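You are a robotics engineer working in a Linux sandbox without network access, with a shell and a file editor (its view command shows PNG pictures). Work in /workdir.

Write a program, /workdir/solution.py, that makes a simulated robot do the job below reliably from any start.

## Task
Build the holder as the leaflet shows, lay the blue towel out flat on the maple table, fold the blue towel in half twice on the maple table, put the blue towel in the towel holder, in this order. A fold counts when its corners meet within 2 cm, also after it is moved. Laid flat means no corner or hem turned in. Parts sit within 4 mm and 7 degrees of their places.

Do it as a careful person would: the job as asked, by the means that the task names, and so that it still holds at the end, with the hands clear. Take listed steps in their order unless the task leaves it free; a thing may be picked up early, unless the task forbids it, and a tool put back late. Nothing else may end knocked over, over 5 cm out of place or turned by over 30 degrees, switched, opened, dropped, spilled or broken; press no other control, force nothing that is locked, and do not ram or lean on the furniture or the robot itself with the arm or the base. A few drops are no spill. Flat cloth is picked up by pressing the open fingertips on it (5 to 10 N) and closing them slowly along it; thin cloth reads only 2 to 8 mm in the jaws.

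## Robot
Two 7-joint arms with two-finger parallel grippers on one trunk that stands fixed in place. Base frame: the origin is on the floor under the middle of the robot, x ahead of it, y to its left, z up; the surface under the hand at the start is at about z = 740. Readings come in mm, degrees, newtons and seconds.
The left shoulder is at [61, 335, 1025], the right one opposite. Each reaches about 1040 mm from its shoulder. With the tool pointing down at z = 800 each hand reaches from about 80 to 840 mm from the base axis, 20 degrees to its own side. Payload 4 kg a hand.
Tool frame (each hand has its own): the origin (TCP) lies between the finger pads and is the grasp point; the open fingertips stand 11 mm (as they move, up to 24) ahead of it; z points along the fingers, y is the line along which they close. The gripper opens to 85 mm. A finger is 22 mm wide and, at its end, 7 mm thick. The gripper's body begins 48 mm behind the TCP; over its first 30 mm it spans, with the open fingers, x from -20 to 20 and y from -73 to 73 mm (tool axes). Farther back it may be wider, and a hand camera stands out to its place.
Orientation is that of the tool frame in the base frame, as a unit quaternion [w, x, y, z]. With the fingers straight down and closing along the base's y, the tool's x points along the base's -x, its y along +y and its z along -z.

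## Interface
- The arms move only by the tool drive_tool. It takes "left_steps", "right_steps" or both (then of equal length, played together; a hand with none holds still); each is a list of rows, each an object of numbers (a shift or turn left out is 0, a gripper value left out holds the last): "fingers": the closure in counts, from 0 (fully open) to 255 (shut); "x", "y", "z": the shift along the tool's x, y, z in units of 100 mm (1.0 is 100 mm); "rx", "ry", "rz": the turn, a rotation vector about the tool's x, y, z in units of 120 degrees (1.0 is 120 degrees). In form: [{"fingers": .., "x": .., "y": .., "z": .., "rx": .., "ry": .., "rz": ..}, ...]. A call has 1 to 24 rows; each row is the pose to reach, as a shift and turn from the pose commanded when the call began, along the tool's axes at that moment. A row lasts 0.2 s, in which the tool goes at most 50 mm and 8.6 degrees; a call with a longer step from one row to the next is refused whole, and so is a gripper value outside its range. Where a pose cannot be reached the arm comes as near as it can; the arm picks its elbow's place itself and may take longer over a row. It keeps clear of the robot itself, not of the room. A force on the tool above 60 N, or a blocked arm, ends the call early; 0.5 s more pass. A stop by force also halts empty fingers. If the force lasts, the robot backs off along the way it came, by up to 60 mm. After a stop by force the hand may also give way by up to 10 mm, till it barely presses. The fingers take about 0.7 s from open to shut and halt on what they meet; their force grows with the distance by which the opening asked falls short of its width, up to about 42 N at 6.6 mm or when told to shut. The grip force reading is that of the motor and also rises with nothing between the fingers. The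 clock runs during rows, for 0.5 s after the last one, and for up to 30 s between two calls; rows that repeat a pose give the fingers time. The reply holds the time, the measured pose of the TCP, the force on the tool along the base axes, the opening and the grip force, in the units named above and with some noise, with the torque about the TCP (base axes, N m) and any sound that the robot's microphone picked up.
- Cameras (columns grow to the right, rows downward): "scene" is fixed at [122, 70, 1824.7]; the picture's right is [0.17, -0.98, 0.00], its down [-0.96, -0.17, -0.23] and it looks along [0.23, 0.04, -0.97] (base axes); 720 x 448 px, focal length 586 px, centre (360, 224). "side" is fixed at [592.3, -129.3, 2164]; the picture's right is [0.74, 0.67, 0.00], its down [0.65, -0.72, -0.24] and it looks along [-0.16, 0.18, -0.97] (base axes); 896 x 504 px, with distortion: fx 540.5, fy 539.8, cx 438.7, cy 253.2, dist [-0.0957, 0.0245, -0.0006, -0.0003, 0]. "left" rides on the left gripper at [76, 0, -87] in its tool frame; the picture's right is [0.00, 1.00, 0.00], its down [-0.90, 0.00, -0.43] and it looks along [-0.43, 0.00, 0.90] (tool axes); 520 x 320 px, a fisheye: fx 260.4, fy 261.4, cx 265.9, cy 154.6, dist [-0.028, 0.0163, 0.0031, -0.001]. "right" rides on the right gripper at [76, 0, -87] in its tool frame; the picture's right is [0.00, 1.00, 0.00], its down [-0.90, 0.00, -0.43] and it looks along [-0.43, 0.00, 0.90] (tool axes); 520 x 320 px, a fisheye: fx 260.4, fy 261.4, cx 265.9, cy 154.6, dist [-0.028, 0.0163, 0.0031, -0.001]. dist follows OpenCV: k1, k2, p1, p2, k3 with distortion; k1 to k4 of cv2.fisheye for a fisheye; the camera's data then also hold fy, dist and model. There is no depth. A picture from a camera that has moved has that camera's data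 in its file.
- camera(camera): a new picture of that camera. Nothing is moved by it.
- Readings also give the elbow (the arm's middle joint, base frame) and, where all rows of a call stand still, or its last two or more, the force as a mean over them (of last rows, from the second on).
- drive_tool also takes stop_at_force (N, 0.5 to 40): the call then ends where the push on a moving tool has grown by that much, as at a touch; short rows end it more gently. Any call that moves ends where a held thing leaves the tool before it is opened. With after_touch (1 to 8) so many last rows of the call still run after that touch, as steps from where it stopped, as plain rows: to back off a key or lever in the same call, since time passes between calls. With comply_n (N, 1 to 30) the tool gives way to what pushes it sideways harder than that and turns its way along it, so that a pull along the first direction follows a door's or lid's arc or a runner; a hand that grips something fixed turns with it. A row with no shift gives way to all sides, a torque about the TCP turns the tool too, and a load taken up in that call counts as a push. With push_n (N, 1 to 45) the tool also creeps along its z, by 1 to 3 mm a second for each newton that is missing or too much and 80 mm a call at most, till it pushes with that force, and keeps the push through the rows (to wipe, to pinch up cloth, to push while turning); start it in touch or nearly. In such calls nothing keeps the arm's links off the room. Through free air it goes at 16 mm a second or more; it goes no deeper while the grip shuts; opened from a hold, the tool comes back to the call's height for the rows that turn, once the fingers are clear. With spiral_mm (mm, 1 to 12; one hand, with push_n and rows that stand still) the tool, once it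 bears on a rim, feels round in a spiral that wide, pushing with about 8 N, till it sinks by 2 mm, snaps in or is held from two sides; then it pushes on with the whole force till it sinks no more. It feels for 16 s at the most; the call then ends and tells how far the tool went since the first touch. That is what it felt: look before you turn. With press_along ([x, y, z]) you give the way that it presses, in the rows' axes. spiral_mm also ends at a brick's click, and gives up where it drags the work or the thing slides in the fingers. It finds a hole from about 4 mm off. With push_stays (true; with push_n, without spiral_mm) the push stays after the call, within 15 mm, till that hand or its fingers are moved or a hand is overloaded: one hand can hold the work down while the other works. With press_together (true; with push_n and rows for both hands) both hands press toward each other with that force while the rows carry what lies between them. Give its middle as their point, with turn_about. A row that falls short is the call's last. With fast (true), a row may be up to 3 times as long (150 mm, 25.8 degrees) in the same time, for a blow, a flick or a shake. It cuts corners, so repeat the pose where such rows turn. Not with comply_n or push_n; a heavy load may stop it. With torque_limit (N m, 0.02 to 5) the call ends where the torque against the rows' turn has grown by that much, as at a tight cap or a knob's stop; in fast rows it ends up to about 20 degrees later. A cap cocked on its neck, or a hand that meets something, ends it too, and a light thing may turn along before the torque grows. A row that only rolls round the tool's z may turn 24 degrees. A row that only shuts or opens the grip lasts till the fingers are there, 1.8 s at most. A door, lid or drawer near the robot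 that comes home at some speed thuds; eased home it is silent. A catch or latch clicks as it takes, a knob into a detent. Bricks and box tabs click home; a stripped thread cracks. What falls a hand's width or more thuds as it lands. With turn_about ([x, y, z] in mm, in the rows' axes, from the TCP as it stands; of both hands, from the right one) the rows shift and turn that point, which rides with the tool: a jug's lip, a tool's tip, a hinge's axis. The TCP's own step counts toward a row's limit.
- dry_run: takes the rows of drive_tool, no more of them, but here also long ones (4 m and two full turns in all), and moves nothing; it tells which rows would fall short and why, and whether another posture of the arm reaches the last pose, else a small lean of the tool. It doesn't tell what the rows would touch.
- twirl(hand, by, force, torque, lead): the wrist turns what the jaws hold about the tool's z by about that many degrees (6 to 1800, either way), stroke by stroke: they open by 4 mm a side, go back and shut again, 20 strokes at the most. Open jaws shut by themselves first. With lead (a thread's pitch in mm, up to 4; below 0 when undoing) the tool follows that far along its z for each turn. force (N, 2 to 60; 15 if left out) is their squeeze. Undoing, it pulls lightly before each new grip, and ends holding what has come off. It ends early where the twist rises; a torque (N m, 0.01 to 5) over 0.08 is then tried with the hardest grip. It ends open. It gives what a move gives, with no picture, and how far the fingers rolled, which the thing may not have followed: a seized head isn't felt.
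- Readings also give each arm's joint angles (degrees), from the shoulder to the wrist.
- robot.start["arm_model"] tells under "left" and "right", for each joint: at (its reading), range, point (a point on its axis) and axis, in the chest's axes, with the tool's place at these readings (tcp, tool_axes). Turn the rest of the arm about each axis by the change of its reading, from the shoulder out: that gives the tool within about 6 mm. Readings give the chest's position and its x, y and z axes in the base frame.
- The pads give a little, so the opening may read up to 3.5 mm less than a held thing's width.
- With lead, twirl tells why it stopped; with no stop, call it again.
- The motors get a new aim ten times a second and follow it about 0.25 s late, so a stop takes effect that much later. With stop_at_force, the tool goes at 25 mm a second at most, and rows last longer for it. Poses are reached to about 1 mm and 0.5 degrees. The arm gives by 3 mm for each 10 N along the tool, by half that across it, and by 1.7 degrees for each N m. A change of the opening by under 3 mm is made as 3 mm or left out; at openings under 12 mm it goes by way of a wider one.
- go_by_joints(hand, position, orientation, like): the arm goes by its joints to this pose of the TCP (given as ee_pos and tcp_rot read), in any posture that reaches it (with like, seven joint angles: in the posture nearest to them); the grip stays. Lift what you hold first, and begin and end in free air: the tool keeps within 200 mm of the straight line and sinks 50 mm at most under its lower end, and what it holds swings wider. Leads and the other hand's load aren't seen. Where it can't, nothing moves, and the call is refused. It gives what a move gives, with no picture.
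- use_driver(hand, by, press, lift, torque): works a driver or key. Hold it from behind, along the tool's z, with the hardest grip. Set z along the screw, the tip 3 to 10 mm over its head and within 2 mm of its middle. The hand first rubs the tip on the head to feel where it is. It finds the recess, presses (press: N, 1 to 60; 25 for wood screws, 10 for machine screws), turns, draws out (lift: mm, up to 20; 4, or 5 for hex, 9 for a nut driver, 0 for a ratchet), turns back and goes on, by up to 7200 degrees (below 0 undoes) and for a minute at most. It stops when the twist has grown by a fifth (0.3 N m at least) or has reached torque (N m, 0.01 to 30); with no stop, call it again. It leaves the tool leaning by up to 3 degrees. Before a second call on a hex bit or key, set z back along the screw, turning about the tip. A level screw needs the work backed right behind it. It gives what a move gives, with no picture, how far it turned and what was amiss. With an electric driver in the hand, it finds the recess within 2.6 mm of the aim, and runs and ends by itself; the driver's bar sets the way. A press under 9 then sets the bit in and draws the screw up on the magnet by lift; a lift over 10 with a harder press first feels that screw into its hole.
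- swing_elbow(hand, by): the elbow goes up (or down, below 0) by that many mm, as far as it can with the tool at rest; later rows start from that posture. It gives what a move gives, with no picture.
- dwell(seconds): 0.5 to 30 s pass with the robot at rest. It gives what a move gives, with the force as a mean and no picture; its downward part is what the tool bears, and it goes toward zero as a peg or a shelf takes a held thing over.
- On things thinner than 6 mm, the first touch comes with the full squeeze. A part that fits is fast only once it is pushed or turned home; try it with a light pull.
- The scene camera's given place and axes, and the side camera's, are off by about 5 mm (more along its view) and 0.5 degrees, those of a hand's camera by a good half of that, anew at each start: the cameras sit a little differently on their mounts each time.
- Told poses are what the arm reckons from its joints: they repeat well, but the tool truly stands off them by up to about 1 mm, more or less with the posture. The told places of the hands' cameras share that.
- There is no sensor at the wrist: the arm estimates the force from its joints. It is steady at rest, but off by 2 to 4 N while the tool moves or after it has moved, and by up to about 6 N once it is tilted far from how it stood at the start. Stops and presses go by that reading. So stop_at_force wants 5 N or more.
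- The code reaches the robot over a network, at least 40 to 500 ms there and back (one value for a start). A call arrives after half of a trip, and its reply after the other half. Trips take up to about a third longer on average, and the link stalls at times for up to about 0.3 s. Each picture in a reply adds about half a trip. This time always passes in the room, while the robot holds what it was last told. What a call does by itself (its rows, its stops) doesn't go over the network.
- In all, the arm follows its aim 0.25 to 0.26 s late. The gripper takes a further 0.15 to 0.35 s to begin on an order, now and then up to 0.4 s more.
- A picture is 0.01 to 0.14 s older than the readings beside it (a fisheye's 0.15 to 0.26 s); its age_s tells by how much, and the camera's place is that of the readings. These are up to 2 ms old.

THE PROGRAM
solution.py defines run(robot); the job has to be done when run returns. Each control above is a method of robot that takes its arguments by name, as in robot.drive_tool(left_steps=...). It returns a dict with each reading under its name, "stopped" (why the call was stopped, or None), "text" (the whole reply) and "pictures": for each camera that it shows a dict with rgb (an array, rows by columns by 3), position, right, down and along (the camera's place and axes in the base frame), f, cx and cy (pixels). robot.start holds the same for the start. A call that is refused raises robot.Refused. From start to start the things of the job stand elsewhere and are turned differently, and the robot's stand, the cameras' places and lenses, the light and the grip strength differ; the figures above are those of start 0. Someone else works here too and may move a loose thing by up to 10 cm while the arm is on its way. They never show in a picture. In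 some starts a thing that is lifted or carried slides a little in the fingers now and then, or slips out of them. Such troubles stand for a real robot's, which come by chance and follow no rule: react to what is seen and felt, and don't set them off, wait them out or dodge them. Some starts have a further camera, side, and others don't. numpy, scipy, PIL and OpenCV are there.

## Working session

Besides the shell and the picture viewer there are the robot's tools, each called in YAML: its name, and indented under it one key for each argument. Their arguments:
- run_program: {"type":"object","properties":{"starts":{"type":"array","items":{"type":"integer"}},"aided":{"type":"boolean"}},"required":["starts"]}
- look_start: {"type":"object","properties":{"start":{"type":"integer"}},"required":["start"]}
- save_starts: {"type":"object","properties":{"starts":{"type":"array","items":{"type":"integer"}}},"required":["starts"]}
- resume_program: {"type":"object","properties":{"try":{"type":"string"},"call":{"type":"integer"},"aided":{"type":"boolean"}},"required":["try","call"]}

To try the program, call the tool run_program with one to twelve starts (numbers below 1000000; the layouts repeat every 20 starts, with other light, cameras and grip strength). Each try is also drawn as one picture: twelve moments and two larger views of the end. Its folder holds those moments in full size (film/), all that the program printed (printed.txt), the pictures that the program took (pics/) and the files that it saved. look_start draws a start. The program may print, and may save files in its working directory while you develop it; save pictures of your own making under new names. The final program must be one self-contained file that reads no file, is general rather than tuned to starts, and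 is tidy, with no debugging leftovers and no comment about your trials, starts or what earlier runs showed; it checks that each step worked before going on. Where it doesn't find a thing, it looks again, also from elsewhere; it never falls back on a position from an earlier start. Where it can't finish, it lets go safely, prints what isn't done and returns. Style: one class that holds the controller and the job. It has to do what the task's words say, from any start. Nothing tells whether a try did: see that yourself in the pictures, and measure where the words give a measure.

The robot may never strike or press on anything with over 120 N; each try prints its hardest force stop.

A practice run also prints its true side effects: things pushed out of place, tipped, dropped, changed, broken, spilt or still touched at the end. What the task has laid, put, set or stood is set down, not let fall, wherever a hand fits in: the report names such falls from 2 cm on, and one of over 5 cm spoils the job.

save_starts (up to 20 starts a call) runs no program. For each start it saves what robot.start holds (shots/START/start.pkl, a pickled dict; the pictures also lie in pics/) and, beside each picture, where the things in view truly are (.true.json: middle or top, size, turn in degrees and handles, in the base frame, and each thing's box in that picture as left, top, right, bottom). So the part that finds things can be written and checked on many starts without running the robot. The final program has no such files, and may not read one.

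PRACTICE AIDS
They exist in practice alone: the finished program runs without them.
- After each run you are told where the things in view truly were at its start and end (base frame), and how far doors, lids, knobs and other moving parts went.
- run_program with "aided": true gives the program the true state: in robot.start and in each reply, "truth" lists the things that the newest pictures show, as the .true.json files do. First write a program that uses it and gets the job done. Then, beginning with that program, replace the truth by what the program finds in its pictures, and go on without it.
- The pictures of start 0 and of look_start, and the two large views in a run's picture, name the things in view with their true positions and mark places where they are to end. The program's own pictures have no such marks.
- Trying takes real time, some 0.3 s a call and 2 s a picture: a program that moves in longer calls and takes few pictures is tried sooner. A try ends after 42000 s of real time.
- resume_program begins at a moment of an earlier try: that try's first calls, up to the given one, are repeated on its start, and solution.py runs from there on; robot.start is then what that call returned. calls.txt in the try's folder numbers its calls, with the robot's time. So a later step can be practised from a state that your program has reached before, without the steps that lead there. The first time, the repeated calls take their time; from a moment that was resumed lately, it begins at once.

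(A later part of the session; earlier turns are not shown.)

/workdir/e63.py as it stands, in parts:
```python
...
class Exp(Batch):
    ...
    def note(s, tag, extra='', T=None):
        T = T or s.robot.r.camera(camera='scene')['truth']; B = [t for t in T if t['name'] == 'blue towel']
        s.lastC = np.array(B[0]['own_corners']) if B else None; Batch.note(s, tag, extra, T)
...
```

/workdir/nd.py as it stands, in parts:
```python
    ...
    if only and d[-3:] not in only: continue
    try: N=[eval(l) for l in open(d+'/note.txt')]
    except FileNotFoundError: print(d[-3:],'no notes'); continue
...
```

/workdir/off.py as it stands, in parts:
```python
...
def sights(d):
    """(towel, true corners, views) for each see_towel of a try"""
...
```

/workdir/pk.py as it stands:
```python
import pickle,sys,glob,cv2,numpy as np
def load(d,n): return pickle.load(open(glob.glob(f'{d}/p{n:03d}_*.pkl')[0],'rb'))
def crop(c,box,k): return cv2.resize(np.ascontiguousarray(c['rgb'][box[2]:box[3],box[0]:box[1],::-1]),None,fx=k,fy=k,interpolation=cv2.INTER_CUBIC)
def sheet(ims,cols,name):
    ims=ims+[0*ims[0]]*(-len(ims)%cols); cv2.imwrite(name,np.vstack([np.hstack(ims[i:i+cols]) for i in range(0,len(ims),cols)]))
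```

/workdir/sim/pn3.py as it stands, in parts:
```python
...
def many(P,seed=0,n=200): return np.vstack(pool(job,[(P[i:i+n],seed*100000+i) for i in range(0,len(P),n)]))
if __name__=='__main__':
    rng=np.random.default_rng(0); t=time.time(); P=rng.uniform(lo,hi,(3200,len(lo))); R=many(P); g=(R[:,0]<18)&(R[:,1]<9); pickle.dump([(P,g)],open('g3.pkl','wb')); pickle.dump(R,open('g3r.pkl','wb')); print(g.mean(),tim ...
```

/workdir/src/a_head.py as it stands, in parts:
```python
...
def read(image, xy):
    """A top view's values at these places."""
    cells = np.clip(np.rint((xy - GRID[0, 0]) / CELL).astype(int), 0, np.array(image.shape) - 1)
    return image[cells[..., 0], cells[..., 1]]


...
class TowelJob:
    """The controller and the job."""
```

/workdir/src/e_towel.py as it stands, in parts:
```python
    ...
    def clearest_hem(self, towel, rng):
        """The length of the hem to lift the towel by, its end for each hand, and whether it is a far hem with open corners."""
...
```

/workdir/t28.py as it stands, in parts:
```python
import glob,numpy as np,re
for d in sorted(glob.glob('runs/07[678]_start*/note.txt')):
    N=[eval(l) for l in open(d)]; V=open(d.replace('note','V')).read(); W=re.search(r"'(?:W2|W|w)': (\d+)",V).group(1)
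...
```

View /workdir/v/a.png

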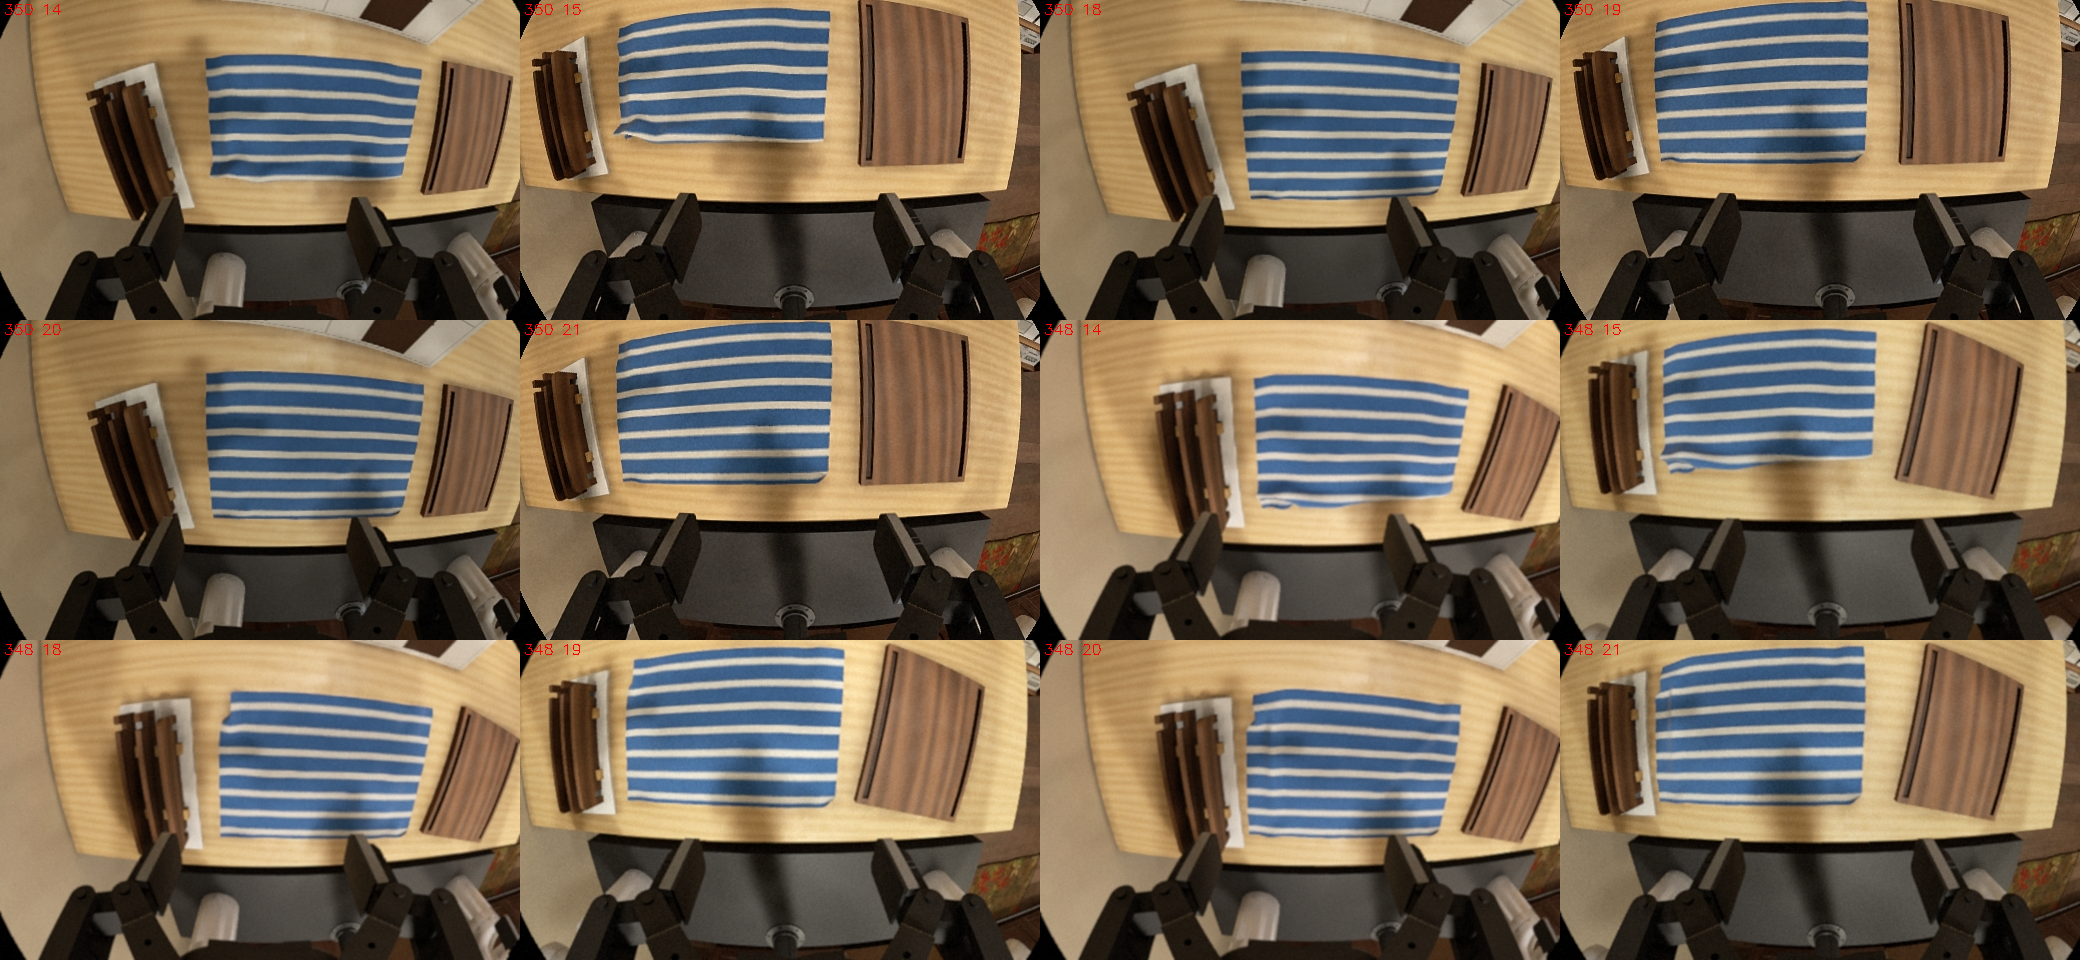

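```bash
cd /workdir; ls runs | cut -c1-3 | uniq -c | tail -20 | tr '\n' ' '; echo; for d in runs/08[0-4]_start* runs/07[5-9]_start*; do grep -B1 'BEGIN 1' $d/say.txt 2>/dev/null | grep SEE | sed "s/^/${d:5} /" | cut -c1-230 | sed 's/mid.*| open//'; done
```

```text
      1 065       1 066       1 067       1 068       1 069       1 070       1 071      12 072      12 073       1 074       1 075      12 076      12 077      12 078      12 079      12 080      12 081       1 082       1 083      12 084 
080_start300 SEE p23 stray 16 sides [269. 392. 274. 393.]  0.99 top 761 L 391 379 S 255 268 D 477 454 [[532,-34,1],[278,-18,21],[265,361,8],[533,357,1]] #165 t394(1814) 
080_start301 SEE p17 stray 7 sides [271. 392. 271. 390.]  0.99 top 753 L 394 389 S 269 265 D 475 473 [[531,-35,1],[262,-28,1],[269,361,12],[534,359,1]] #84 t170(816) 
080_start302 SEE p15 stray 5 sides [273. 383. 259. 385.]  0.95 top 757 L 390 383 S 269 259 D 480 455 [[535,-40,1],[266,-32,1],[256,351,8],[515,349,1]] #59 t132(630) 
080_start303 SEE p17 stray 11 sides [271. 392. 273. 391.]  0.97 top 756 L 390 386 S 269 265 D 473 469 [[529,-33,1],[260,-26,1],[266,360,13],[531,357,1]] #84 t185(864) 
080_start304 SEE p16 stray 4 sides [273. 393. 272. 393.]  1.0 top 747 L 395 391 S 273 267 D 482 471 [[531,-29,1],[258,-19,1],[263,372,4],[530,366,1]] #82 t196(916) 
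080_start305 SEE p16 stray 6 sides [270. 392. 276. 392.]  0.99 top 748 L 394 389 S 270 268 D 480 470 [[527,-43,1],[257,-29,1],[266,360,5],[534,351,1]] #82 t180(826) 
080_start306 SEE p16 stray 10 sides [271. 390. 273. 392.]  0.99 top 751 L 387 392 S 268 266 D 477 468 [[530,-17,1],[262,-11,1],[267,381,8],[533,370,1]] #82 t177(856) 
080_start307 SEE p17 stray 7 sides [272. 389. 274. 392.]  0.99 top 752 L 390 391 S 269 263 D 478 467 [[529,-36,1],[260,-23,1],[273,368,12],[535,354,1]] #84 t195(911) 
080_start308 SEE p17 stray 9 sides [272. 389. 273. 389.]  0.99 top 750 L 389 388 S 269 268 D 474 471 [[526,-76,1],[257,-69,1],[264,319,3],[532,313,1]] #84 t180(843) 
080_start309 SEE p17 stray 9 sides [271. 394. 274. 390.]  0.99 top 755 L 393 387 S 269 267 D 475 472 [[530,-37,1],[261,-29,1],[267,358,11],[534,356,1]] #84 t188(866) 
080_start310 SEE p15 stray 7 sides [269. 382. 259. 387.]  0.94 top 755 L 390 382 S 270 257 D 475 460 [[530,-54,1],[260,-43,1],[263,339,9],[520,336,1]] #59 t146(656) 
080_start311 SEE p17 stray 7 sides [270. 386. 277. 392.]  0.99 top 752 L 385 389 S 268 266 D 474 467 [[529,-40,1],[261,-32,1],[270,357,12],[536,345,1]] #86 t208(944) 
081_start322 SEE p15 stray 5 sides [269. 380. 274. 386.]  0.98 top 751 L 388 382 S 271 266 D 478 460 [[552,-38,1],[281,-30,1],[275,352,11],[541,350,1]] #59 t131(767) 
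084_start340 SEE p17 stray 7 sides [272. 390. 275. 392.]  1.0 top 749 L 390 390 S 269 268 D 478 470 [[529,-36,1],[260,-28,1],[265,362,5],[533,354,1]] #86 t173(1412) 
084_start341 SEE p17 stray 7 sides [271. 392. 275. 393.]  0.99 top 751 L 393 390 S 272 269 D 478 473 [[532,-35,1],[260,-28,1],[265,362,5],[534,358,1]] #84 t192(1450) 
084_start342 SEE p17 stray 5 sides [271. 390. 275. 391.]  0.99 top 749 L 393 392 S 269 265 D 480 470 [[529,-43,1],[260,-32,1],[268,360,5],[533,350,1]] #84 t203(1539) 
084_start343 SEE p17 stray 9 sides [272. 393. 275. 389.]  1.0 top 753 L 393 383 S 269 268 D 477 466 [[530,-43,1],[262,-25,1],[271,358,9],[539,350,1]] #84 t208(1613) 
084_start344 SEE p16 stray 6 sides [269. 395. 274. 392.]  1.0 top 750 L 394 388 S 269 267 D 477 471 [[531,-30,1],[262,-23,1],[264,365,10],[531,364,1]] #82 t182(1458) 
084_start345 SEE p16 stray 6 sides [268. 386. 275. 394.]  0.99 top 750 L 389 390 S 263 267 D 475 467 [[531,-36,1],[268,-33,1],[264,357,6],[531,353,1]] #82 t172(1326) 
084_start346 SEE p16 stray 9 sides [271. 392. 274. 390.]  0.99 top 754 L 387 386 S 268 266 D 473 467 [[531,-16,1],[263,-11,1],[265,375,11],[531,371,1]] #82 t189(1471) 
084_start347 SEE p17 stray 11 sides [270. 393. 278. 394.]  0.98 top 749 L 390 389 S 269 272 D 477 472 [[529,-35,1],[260,-30,1],[261,359,1],[533,355,1]] #84 t180(1407) 
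084_start348 SEE p21 stray 13 sides [266. 375. 274. 399.]  0.96 top 755 L 357 385 S 260 265 D 479 428 [[530,-64,1],[271,-51,14],[263,334,2],[525,293,1]] #121 t259(1937) 
084_start349 SEE p17 stray 4 sides [269. 393. 272. 393.]  1.0 top 750 L 392 390 S 274 265 D 481 469 [[532,-40,1],[258,-29,1],[266,361,9],[531,352,1]] #84 t192(1433) 
084_start350 SEE p21 stray 12 sides [273. 394. 274. 393.]  1.0 top 754 L 392 379 S 265 269 D 477 461 [[532,-57,1],[268,-43,11],[262,336,9],[531,335,1]] #121 t245(1946) 
084_start351 SEE p17 stray 6 sides [270. 392. 275. 390.]  0.99 top 748 L 390 391 S 270 269 D 477 472 [[531,-42,1],[261,-37,1],[265,354,5],[534,348,1]] #84 t207(1587) 
078_start280 SEE p36 stray 5 sides [272. 384. 274. 394.]  0.99 top 752 L 387 392 S 271 267 D 478 469 [[529,-35,1],[258,-28,1],[266,364,9],[533,352,1]] #216 t396(1191) 
078_start281 SEE p37 stray 5 sides [271. 391. 274. 393.]  0.99 top 751 L 392 393 S 271 270 D 477 476 [[529,-31,1],[258,-28,1],[263,365,9],[533,361,1]] #190 t410(1236) 
078_start281 SEE p53 stray 4 sides [276. 392. 271. 394.]  1.0 top 749 L 394 392 S 271 274 D 481 476 [[532,-36,1],[261,-33,9],[258,359,1],[532,358,1]] #394 t910(3332) 
078_start282 SEE p39 stray 16 sides [273. 387. 272. 398.]  1.0 top 752 L 373 395 S 274 257 D 482 450 [[481,-43,1],[207,-37,1],[213,358,4],[468,330,1]] #245 t492(1607) 
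078_start283 SEE p33 stray 6 sides [273. 388. 275. 393.]  0.99 top 750 L 389 391 S 269 265 D 478 468 [[529,-33,1],[260,-25,1],[266,366,3],[531,356,1]] #184 t380(1144) 
078_start284 SEE p32 stray 8 sides [271. 391. 274. 391.]  0.99 top 753 L 391 388 S 272 266 D 476 471 [[531,-25,1],[259,-16,1],[268,372,8],[534,366,1]] #173 t385(1244) 
078_start285 SEE p43 stray 6 sides [271. 389. 275. 391.]  1.0 top 751 L 393 390 S 270 270 D 480 472 [[531,-30,1],[261,-20,1],[266,370,5],[536,363,1]] #303 t546(1542) 
078_start286 SEE p32 stray 6 sides [272. 392. 275. 392.]  0.99 top 750 L 390 392 S 269 269 D 478 472 [[526,-19,1],[257,-13,1],[262,379,5],[531,371,1]] #170 t358(1106) 
078_start288 SEE p39 stray 7 sides [275. 390. 265. 382.]  0.96 top 756 L 391 375 S 271 270 D 469 468 [[527,-74,6],[256,-65,1],[257,310,3],[527,317,1]] #233 t533(1733) 
078_start289 SEE p33 stray 10 sides [271. 391. 274. 390.]  0.99 top 749 L 391 389 S 270 267 D 475 472 [[531,-34,1],[261,-30,1],[264,359,2],[531,357,1]] #173 t368(1146) 
078_start290 SEE p35 stray 6 sides [271. 386. 273. 395.]  0.99 top 750 L 387 392 S 269 265 D 475 470 [[532,-42,1],[263,-33,1],[277,359,8],[542,345,1]] #184 t397(1234) 
078_start291 SEE p33 stray 7 sides [269. 393. 277. 395.]  1.0 top 747 L 391 389 S 271 271 D 477 473 [[529,-41,1],[258,-36,1],[261,353,6],[532,350,1]] #180 t386(1222) 
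078_start291 SEE p45 stray 8 sides [272. 393. 274. 393.]  0.99 top 748 L 394 392 S 272 270 D 478 477 [[529,-47,1],[257,-44,1],[260,348,2],[530,347,1]] #332 t746(2904) 
```

```bash
cd /workdir; for d in runs/07[6-9]_start* runs/08[0-4]_start*; do [ -f $d/say.txt ] && grep -B2 -A1 '^dragged' $d/say.txt | grep SEE | sed "s/^/${d:5:3}_${d: -3} /" | cut -c1-230 | sed 's/sides.*| open//; s/top.*D [0-9]* [0-9]*//; s/ t[0-9]*(.*//'; done | head -80; cat off.py | head -40
```

```text
076_247 SEE p15 stray 29  0.85  [[516,-46,1],[343,-14,1],[307,326,1],[518,348,1]] #59
076_247 SEE p17 stray 12  0.76  [[455,-47,1],[294,-13,1],[268,324,1],[460,346,1]] #71
078_282 SEE p37 stray 17  1.0  [[538,-44,1],[267,-38,1],[271,357,4],[519,329,1]] #233
078_282 SEE p39 stray 16  1.0  [[481,-43,1],[207,-37,1],[213,358,4],[468,330,1]] #245
078_288 SEE p33 stray 10  0.93  [[506,-78,1],[305,-103,1],[276,281,8],[548,295,1]] #174
078_288 SEE p35 stray 18  0.95  [[455,-74,1],[239,-104,1],[208,280,7],[477,297,1]] #186
078_290 SEE p31 stray 25  0.91  [[527,-50,1],[297,7,1],[278,344,9],[522,341,1]] #147
078_290 SEE p33 stray 28  0.8  [[467,-52,1],[250,12,1],[265,346,7],[465,341,1]] #159
081_321 SEE p21 stray 22  0.78  [[489,395,18],[356,363,20],[330,-7,1],[563,57,8]] #131
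081_321 SEE p23 stray 20  0.84  [[418,378,1],[269,356,16],[236,-10,1],[495,59,15]] #143
081_323 SEE p17 stray 23  0.66  [[428,289,2],[505,270,3],[538,-83,1],[325,-36,1]] #77
081_323 SEE p19 stray 15  0.79  [[328,289,1],[464,279,1],[461,-86,1],[234,-53,1]] #89
081_323 SEE p25 stray 21  0.99  [[273,334,1],[523,316,1],[544,-58,8],[273,-57,1]] #158
081_323 SEE p27 stray 19  0.99  [[211,333,1],[464,315,1],[482,-58,7],[211,-55,1]] #170
081_323 SEE p29 stray 19  0.99  [[267,337,1],[523,325,1],[550,-48,3],[276,-48,1]] #193
081_323 SEE p31 stray 19  0.99  [[210,338,1],[461,325,1],[492,-47,2],[221,-49,1]] #205
081_330 SEE p21 stray 55  0.7  [[604,195,1],[499,57,1],[279,33,3],[292,306,1]] #115
081_330 SEE p23 stray 29  0.79  [[583,248,3],[495,59,1],[205,40,4],[257,309,1]] #127
081_331 SEE p23 stray 12  0.8  [[331,-36,3],[486,8,4],[532,375,1],[295,332,9]] #138
081_331 SEE p25 stray 15  0.81  [[258,-35,3],[412,7,4],[460,372,1],[224,334,9]] #150
084_348 SEE p15 stray 8  0.83  [[519,-84,1],[323,-51,1],[275,306,1],[519,308,1]] #59
084_348 SEE p17 stray 5  0.77  [[446,-85,1],[273,-56,1],[244,306,1],[446,307,1]] #71
084_350 SEE p15 stray 10  0.8  [[517,-56,1],[329,-22,1],[303,323,1],[521,333,1]] #59
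084_350 SEE p17 stray 5  0.75  [[424,-59,1],[250,-25,1],[279,332,5],[436,333,1]] #71
import pickle,glob,re,numpy as np,importlib.util
sp=importlib.util.spec_from_file_location('sol','/workdir/solution.py'); S=importlib.util.module_from_spec(sp); sp.loader.exec_module(S)
def job(d):
    J=S.TowelJob.__new__(S.TowelJob); J.mount={h:np.array(m) for h,m in eval(open(d+'/mount.txt').read()).items()}; J.tint=dict.fromkeys(S.HANDS,(0,0.16,-0.35)); return J
def sights(d):
    """(towel, true corners, views) for each see_towel of a try"""
    J=job(d); F=sorted(glob.glob(d+'/p*_seetowel.pkl'))
    for a,b in zip(F[::2],F[1::2]):
        P=[pickle.load(open(f,'rb')) for f in (a,b)]
        V=[J.develop(f.split('_')[-2],p) for f,p in zip((a,b),P)]
        T=[t for p in P for t in p.get('truth',[]) if t['name']=='blue towel']
        yield J.towel_in(V),(np.array(T[-1]['own_corners']) if T else None),V
```

```bash
cd /workdir; cat > t31.py <<'E'
from off import *
import sys
from multiprocessing import Pool
def f(d):
    out=[]
    try: L=list(sights(d))
    except Exception as e: return f'{d} {e}'
    for i,(t,C,V) in enumerate(L[:2]):
        if i==0 or t is None: continue
        length,ends,ready=S.TowelJob.clearest_hem(type('X',(),dict(shoulder={'left':np.array([61,335,1025]),'right':np.array([61,-335,1025])}))(),t,np.random.default_rng(i))
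        out.append(f"{d[5:8]}_{d[-3:]} {i} st{t.stray:.0f} a{t.cloth.sum()*4/390/270:.2f} {length:.0f} {ready} "+' '.join(f'{e.xy.astype(int).tolist()} {e.score:.2f}' for e in ends.values())+f" T {(C-[0,0,740]).astype(int).tolist() if C is not None else ''}".replace(', ',','))
    return '\n'.join(out)
if __name__=='__main__':
    D=sorted(glob.glob('runs/07[678]_start*')+glob.glob('runs/080_start*')+glob.glob('runs/084_start*'))
    for r in Pool(4).map(f,D): print(r)
E
nproc; time python t31.py 2>&1 | cut -c1-200
```

```text
2
076_240 1 st24 a0.85 390 True [516, 346] 1.00 [498, -38] 1.00 T [[499,-41,1],[326,-11,1],[336,335,1],[518,349,1]]
076_241 1 st17 a0.83 390 True [518, 352] 1.00 [514, -40] 1.00 T [[516,-42,1],[344,-23,1],[316,349,1],[519,352,1]]
076_242 1 st9 a0.81 390 True [516, 338] 1.00 [504, -44] 1.00 T [[506,-48,1],[333,-31,1],[332,324,1],[516,342,1]]
076_243 1 st19 a0.82 390 True [516, 356] 0.94 [512, -26] 1.00 T [[514,-31,1],[262,18,1],[296,338,2],[519,358,1]]
076_244 1 st18 a0.67 390 True [516, 358] 1.00 [496, -30] 1.00 T [[500,-31,1],[335,-13,13],[296,340,1],[517,360,1]]
076_245 1 st29 a0.93 390 True [520, 342] 1.00 [518, -46] 1.00 T [[519,-48,1],[286,16,1],[285,333,1],[519,345,1]]
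076_246 1 st23 a0.85 390 True [520, 362] 1.00 [498, -24] 1.00 T [[500,-27,1],[329,-1,1],[318,352,1],[520,366,1]]
076_247 1 st28 a0.87 390 False [518, 342] 0.79 [514, -46] 1.00 T [[516,-46,1],[343,-14,1],[307,326,1],[518,348,1]]
076_248 1 st6 a0.94 390 True [518, 310] 1.00 [520, -78] 1.00 T [[522,-77,1],[251,-56,1],[306,305,1],[520,311,1]]
076_249 1 st18 a0.87 390 True [520, 348] 1.00 [510, -42] 1.00 T [[513,-44,1],[318,-1,2],[315,318,1],[521,349,1]]
076_250 1 st17 a0.94 390 True [524, 330] 0.88 [528, -56] 1.00 T [[532,-56,1],[269,-25,1],[261,332,3],[526,333,1]]
076_251 1 st27 a0.85 390 True [514, 344] 1.00 [518, -42] 1.00 T [[522,-43,1],[323,5,1],[271,336,1],[515,346,1]]
077_260 1 st6 a0.82 390 True [518, 346] 1.00 [510, -40] 1.00 T [[511,-44,1],[325,-4,2],[318,316,1],[519,350,1]]
077_261 1 st15 a0.83 390 True [514, 346] 1.00 [506, -36] 1.00 T [[508,-39,1],[337,-12,1],[301,333,5],[516,351,1]]
077_262 1 st11 a0.81 390 True [514, 346] 1.00 [510, -40] 1.00 T [[512,-41,1],[325,-17,1],[308,332,1],[514,350,1]]
077_263 1 st142 a0.71 390 True [512, 356] 1.00 [492, -32] 1.00 T [[494,-35,1],[343,-19,11],[263,335,1],[514,358,1]]
077_264 1 st14 a0.83 390 True [516, 356] 1.00 [494, -34] 1.00 T [[498,-35,1],[317,16,2],[332,334,1],[515,358,1]]
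077_265 1 st7 a0.98 390 True [514, 350] 0.97 [530, -38] 1.00 T [[533,-38,1],[262,-29,1],[265,351,8],[516,351,1]]
077_266 1 st16 a0.88 390 True [520, 364] 1.00 [518, -24] 1.00 T [[520,-25,1],[296,-5,1],[265,355,2],[520,366,1]]
077_267 1 st15 a0.84 390 True [512, 348] 1.00 [506, -38] 1.00 T [[510,-39,1],[341,-17,1],[284,338,1],[515,352,1]]
077_268 1 st14 a0.83 390 True [516, 304] 0.98 [500, -84] 1.00 T [[505,-87,1],[297,-70,1],[342,290,2],[519,305,1]]
077_269 1 st15 a0.78 390 True [516, 348] 1.00 [490, -40] 1.00 T [[493,-41,1],[327,-12,1],[302,334,1],[518,349,1]]
077_270 1 st9 a0.91 390 True [534, 330] 1.00 [520, -58] 1.00 T [[522,-61,1],[337,-22,1],[262,332,9],[536,331,1]]
077_271 1 st22 a0.90 390 False [516, 338] 0.83 [514, -48] 1.00 T [[516,-51,1],[273,-4,1],[301,327,4],[518,342,1]]
078_280 1 st11 a0.82 390 True [516, 350] 0.87 [492, -40] 1.00 T [[494,-43,1],[320,-21,1],[283,344,1],[519,352,1]]
078_281 1 st8 a0.81 390 True [518, 348] 0.93 [518, -38] 1.00 T [[517,-44,1],[331,-37,1],[296,325,1],[518,349,1]]
078_282 1 st39 a0.67 390 True [510, 356] 1.00 [508, -18] 1.00 T [[508,-20,1],[344,-17,8],[264,340,3],[510,360,1]]
078_283 1 st25 a0.84 390 True [516, 348] 1.00 [500, -36] 1.00 T [[501,-39,1],[252,20,1],[264,346,1],[516,352,1]]
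078_284 1 st5 a0.82 390 True [516, 360] 0.99 [492, -32] 1.00 T [[496,-33,1],[321,15,2],[301,356,1],[518,363,1]]
078_285 1 st9 a0.96 390 True [512, 360] 1.00 [512, -28] 1.00 T [[516,-30,1],[243,-8,1],[269,370,4],[513,364,1]]
078_286 1 st12 a0.90 390 True [516, 364] 1.00 [502, -24] 1.00 T [[503,-26,1],[276,14,1],[257,359,3],[518,364,1]]
runs/078_start287 [Errno 2] No such file or directory: 'runs/078_start287/mount.txt'
078_288 1 st16 a0.92 390 True [520, 304] 0.98 [482, -82] 0.89 T [[449,-65,2],[256,-71,1],[288,300,6],[521,307,1]]
078_289 1 st13 a0.77 390 True [516, 352] 1.00 [480, -32] 1.00 T [[483,-33,1],[330,5,1],[332,341,1],[516,355,1]]
078_290 1 st25 a0.93 390 False [520, 338] 0.63 [524, -48] 1.00 T [[527,-50,1],[297,7,1],[278,344,9],[522,341,1]]
078_291 1 st12 a0.91 390 False [518, 340] 0.81 [514, -48] 1.00 T [[514,-51,1],[242,-28,1],[307,323,1],[517,343,1]]
080_300 1 st37 a0.79 270 False [262, 364] 0.97 [528, 342] 1.00 T [[530,8,1],[315,12,1],[268,361,13],[530,344,1]]
080_301 1 st10 a0.84 390 True [528, 348] 0.99 [482, -40] 1.00 T [[484,-45,1],[325,0,1],[299,363,1],[532,347,3]]
080_302 1 st5 a0.98 390 True [512, 348] 0.99 [532, -38] 1.00 T [[535,-40,1],[266,-32,1],[256,351,8],[515,349,1]]
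080_303 1 st12 a0.72 390 True [518, 358] 1.00 [510, -28] 1.00 T [[512,-29,1],[341,-19,12],[293,338,1],[518,360,1]]
080_304 1 st35 a0.96 390 True [520, 358] 1.00 [514, -30] 1.00 T [[518,-31,1],[299,34,1],[271,362,1],[520,362,1]]
080_305 1 st18 a0.86 390 True [516, 346] 0.98 [504, -44] 1.00 T [[506,-45,1],[322,2,3],[308,339,1],[517,349,1]]
080_306 1 st14 a0.83 390 True [516, 362] 0.97 [516, -22] 1.00 T [[517,-24,1],[330,12,2],[269,351,1],[515,367,1]]
080_307 1 st6 a0.97 390 True [524, 352] 0.93 [520, -30] 1.00 T [[522,-32,1],[252,-8,1],[267,364,11],[524,356,1]]
080_308 1 st20 a0.87 390 True [516, 304] 1.00 [510, -82] 1.00 T [[511,-84,1],[338,-50,1],[335,289,1],[517,308,1]]
080_309 1 st16 a0.85 390 True [516, 352] 0.99 [510, -34] 1.00 T [[512,-37,1],[338,-9,1],[294,349,1],[519,354,1]]
080_310 1 st7 a0.98 390 True [520, 332] 0.92 [526, -52] 1.00 T [[530,-54,1],[260,-43,1],[263,339,9],[520,336,1]]
080_311 1 st20 a0.78 390 True [514, 340] 0.89 [502, -46] 1.00 T [[503,-49,1],[333,-22,1],[307,331,1],[517,342,1]]
084_340 1 st11 a0.86 390 True [516, 346] 1.00 [514, -36] 1.00 T [[514,-41,1],[342,-19,1],[265,333,2],[518,350,1]]
084_341 1 st18 a0.81 390 True [514, 352] 1.00 [512, -36] 1.00 T [[516,-38,1],[268,9,1],[309,351,1],[517,353,1]]
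084_342 1 st10 a0.93 390 True [516, 344] 1.00 [530, -38] 1.00 T [[532,-41,1],[260,-30,1],[279,350,1],[516,347,1]]
084_343 1 st9 a0.78 390 True [516, 348] 1.00 [482, -34] 1.00 T [[485,-36,1],[321,-1,1],[295,336,1],[517,354,1]]
084_344 1 st16 a0.84 390 True [520, 356] 1.00 [508, -34] 1.00 T [[511,-34,1],[332,-11,2],[306,334,1],[519,360,1]]
084_345 1 st10 a0.93 390 False [528, 342] 0.65 [518, -42] 1.00 T [[519,-47,1],[310,-11,1],[260,350,9],[528,347,1]]
084_346 1 st18 a0.79 390 True [516, 364] 1.00 [486, -24] 1.00 T [[490,-27,1],[333,16,1],[296,349,1],[519,364,1]]
084_347 1 st20 a0.89 390 True [516, 348] 1.00 [508, -44] 1.00 T [[507,-47,1],[329,-20,2],[303,321,1],[519,348,1]]
084_348 1 st8 a0.86 390 False [520, 304] 0.66 [518, -84] 1.00 T [[519,-84,1],[323,-51,1],[275,306,1],[519,308,1]]
084_349 1 st10 a0.86 390 True [518, 348] 0.92 [512, -42] 1.00 T [[515,-42,1],[344,-22,1],[265,330,3],[519,350,1]]
084_350 1 st10 a0.82 390 False [518, 332] 0.79 [514, -54] 1.00 T [[517,-56,1],[329,-22,1],[303,323,1],[521,333,1]]
084_351 1 st27 a0.83 390 True [514, 338] 0.98 [516, -48] 1.00 T [[520,-49,1],[349,-28,1],[306,330,1],[517,342,1]]
real	0m43.543s
user	1m16.043s
sys	0m8.954s
```

```bash
cd /workdir; cat > t32.py <<'E'
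from pk import *
ims=[]
for d in sorted(glob.glob('runs/084_start*')):
    N=[eval(l) for l in open(d+'/note.txt')]; var=''
    for tag,calls,c,w,top,ex in N:
        if tag=='var': var=ex
        if tag=='pic' and ex[0][0]=='2':
            c=load(d,ex[1]); im=crop(c,(200,330,120,230),2.4); cv2.putText(im,f'{d[-3:]} {var} {ex[0]} {w}',(3,14),0,0.5,(0,0,255),1); ims.append(im)
print(len(ims))
sheet(ims,6,'v/a.png')
E
python t32.py
```

```text
19
```

View /workdir/v/a.png

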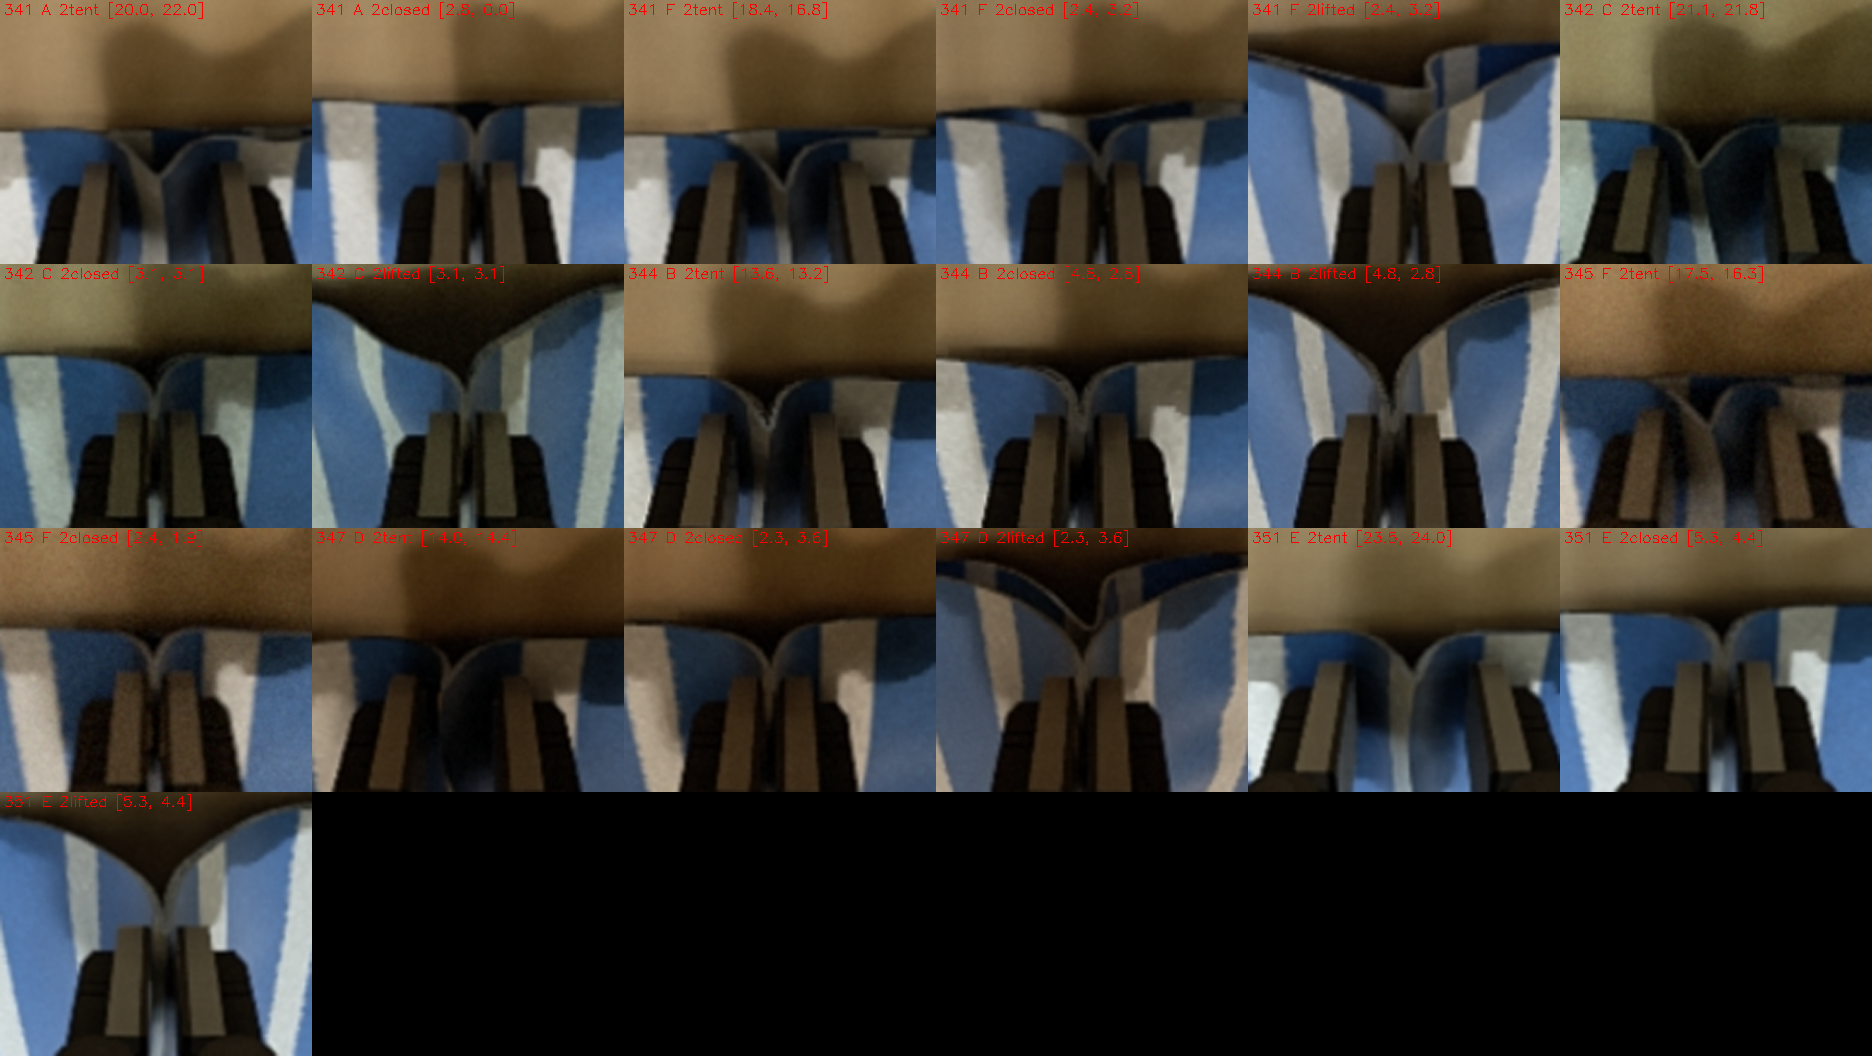

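```bash
cd /workdir; cat > t33.py <<'E'
from pk import *
ims=[]
for d in sorted(glob.glob('runs/084_start*')):
    N=[eval(l) for l in open(d+'/note.txt')]; var=''; k=0
    for tag,calls,c,w,top,ex in N:
        if tag=='pre': var=ex; c=np.array(c); off=(c[3]-c[0])[:2],(c[2]-c[1])[:2]
        if tag=='pic' and ex[0][0]=='T':
            c=load(d,ex[1]); im=crop(c,(175,355,120,230),1.6); cv2.putText(im,f'{d[-3:]} {var}'.replace(' ',''),(3,14),0,0.5,(0,0,255),1); cv2.putText(im,f'{off[0].round()} {off[1].round()}'.replace('.',''),(3,30),0,0.5,(0,0,255),1); ims.append(im); k+=1
    if k: ims+=[0*ims[0]]*(7-k)
print(len(ims))
sheet(ims,7,'v/a.png')
E
python t33.py
```

```text
28
```

View /workdir/v/a.png

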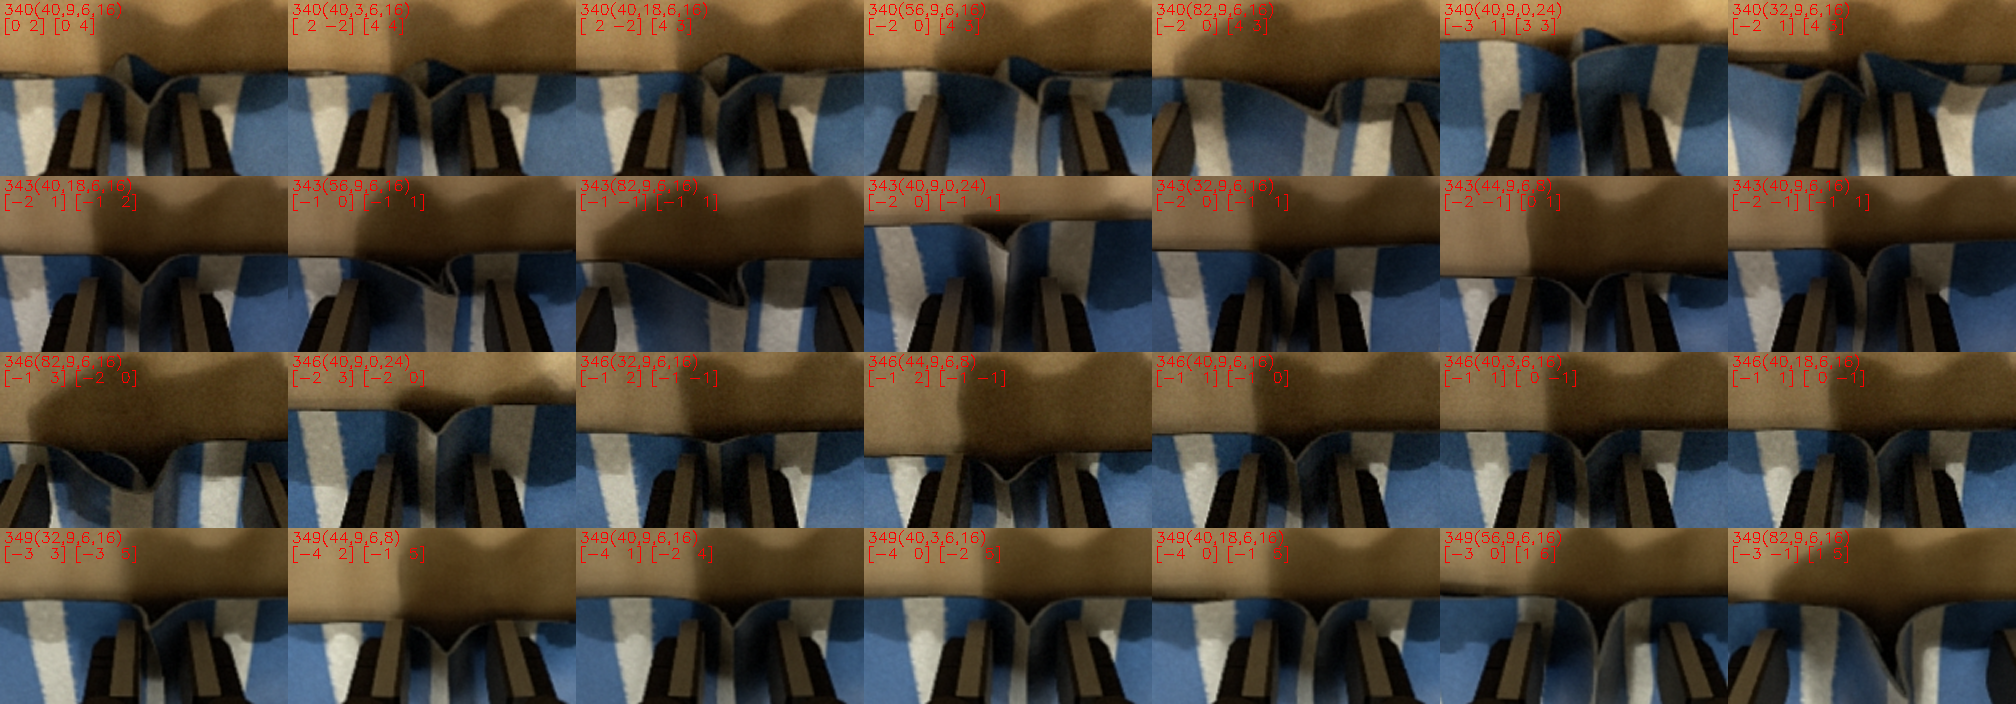

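```bash
cd /workdir; cat > t34.py <<'E'
import glob,numpy as np,re
f=lambda v:','.join(str(int(round(x))) for x in v)
for d in sorted(glob.glob('runs/0[78]*_start*')):
    try: N=[eval(l) for l in open(d+'/note.txt')]
    except Exception: continue
    try: V=open(d+'/V.txt').read().replace("'",'').replace(' ','')[:60]
    except Exception: V=''
    o=None;k=0
    for n in N:
        tag,calls,c,w,top=n[:5]; ex=n[5] if len(n)>5 else ''
        if c is None: continue
        c=np.array(c)
        if tag=='at1': k=0
        if tag in('at2','atT'):
            if o: print(*o)
            k+=1; o=[d[5:8],d[-3:],k,V,f'off {f((c[3]-c[0])[:2])}/{f((c[2]-c[1])[:2])} z{f(c[:,2]-740)}']
        elif o and tag=='var' and len(o)<6: o.append(ex)
        elif o and tag=='2closed': o.append(f'w{w[0]}/{w[1]}')
        elif o and tag=='2hung': o.append(f'h[{f(c[:,2]-c[:,2].max())}]')
        elif o and tag[:2]=='at':
            o.append(f'{tag} M{max(np.linalg.norm(a-b) for a in c for b in c):.0f}'); print(*o); o=None
    if o: print(*o)
E
python t34.py
```

```text
078 280 1 {W2:56,D3:112,WN:48,D4:112} off -2,2/0,4 z1,4,10,2 w10.0/5.2
078 280 2 {W2:56,D3:112,WN:48,D4:112} off -2,0/14,12 z1,4,9,3 w5.6/6.8 h[-28,-24,-17,0] at3 M20
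078 281 1 {W2:59,D3:112,WN:38,D4:112} off 2,1/2,4 z1,1,8,3 w3.0/3.4
078 281 2 {W2:59,D3:112,WN:38,D4:112} off 4,-1/11,6 z1,1,9,2 w12.9/13.3
078 281 3 {W2:59,D3:112,WN:38,D4:112} off 1,0/8,6 z1,1,10,2 w12.5/2.3 atO M260
078 282 1 {W2:56,D3:115,WN:30,D4:115} off -20,-14/0,1 z1,1,6,2 w7.5/9.6
078 282 2 {W2:56,D3:115,WN:30,D4:115} off -20,-14/3,1 z1,1,5,2 w4.4/5.2 h[-13,-10,-3,0] at3 M15
078 283 1 {W2:59,D3:115,WN:48,D4:115} off -1,0/1,3 z1,1,5,3 w3.2/2.8
078 283 2 {W2:59,D3:115,WN:48,D4:115} off -3,-2/2,2 z1,1,6,3 w4.4/5.2 h[-12,-10,0,-3] at3 M21
078 284 1 {W2:56,D3:112,WN:38,D4:112} off 1,2/1,3 z1,3,7,3 w2.4/2.9
078 284 2 {W2:56,D3:112,WN:38,D4:112} off -17,5/4,1 z1,3,7,2 w4.4/4.8 h[-24,-21,0,-2] atO M31
078 285 1 {W2:59,D3:112,WN:30,D4:112} off 4,1/3,12 z1,2,8,3 w3.2/4.4 atO M254
078 285 2 {W2:59,D3:112,WN:30,D4:112} off -1,-2/-2,0 z1,2,10,3 w4.0/4.0 h[-9,-1,0,-6] at3 M44
078 286 1 {W2:56,D3:115,WN:48,D4:115} off 2,0/2,7 z1,9,11,3 w2.3/3.3 atO M271
078 288 1 {W2:56,D3:112,WN:30,D4:112} off -1,4/-2,-1 z1,4,6,2 w6.0/3.9 h[-4,-7,-1,0] at3 M17
078 289 1 {W2:59,D3:112,WN:48,D4:112} off 2,1/3,0 z1,2,6,3 w3.2/2.4 atO M250
078 290 1 {W2:56,D3:115,WN:38,D4:115} off 2,1/1,5 z1,4,9,3
078 291 1 {W2:59,D3:115,WN:30,D4:115} off 1,0/1,1 z1,2,7,3 w4.4/3.0
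078 291 2 {W2:59,D3:115,WN:30,D4:115} off 2,-4/41,23 z1,2,4,2 w3.7/3.7 h[-6,-35,0,-1] atO M47
078 291 1 {W2:59,D3:115,WN:30,D4:115} off 3,0/4,5 z1,9,8,3 w3.7/3.3
078 291 2 {W2:59,D3:115,WN:30,D4:115} off 4,-3/27,19 z1,12,12,2 w3.7/3.3
078 291 3 {W2:59,D3:115,WN:30,D4:115} off 4,-3/31,21 z1,11,10,2
081 322 1  off -4,2/-5,6 z1,3,11,3 C w2.7/3.9
081 322 2  off -15,7/5,11 z1,5,9,3 D w2.3/4.3 h[-44,-44,0,-1] atO M119
084 340 1  off 0,2/0,3 z1,2,7,2
084 341 1  off 0,2/2,1 z1,2,7,3 A w2.8/0.0 atO M276
084 341 2  off -2,-2/10,6 z1,2,7,3 F w2.4/3.2 h[-46,-46,0,-7]
084 342 1  off 0,1/-2,5 z1,1,7,3 C w3.1/3.1 h[-8,-7,0,-6] at3 M11
084 343 1  off -2,1/-1,2 z1,2,10,3
084 344 1  off -2,3/-1,1 z1,3,10,2 B w4.8/2.8 h[-11,-7,0,-4] at3 M18
084 345 1  off 2,1/0,5 z1,8,9,3 F w2.4/1.9 atO M274
084 346 1  off -1,3/-2,0 z1,3,10,2
084 347 1  off 3,0/2,5 z1,2,2,3 D w2.3/3.6 h[-43,-43,-1,0] atO M123
084 349 1  off -3,3/-3,5 z1,3,9,2
084 351 1  off -2,3/-2,1 z1,3,7,2 E w5.3/4.4 h[-11,-6,0,-5] at3 M13
```

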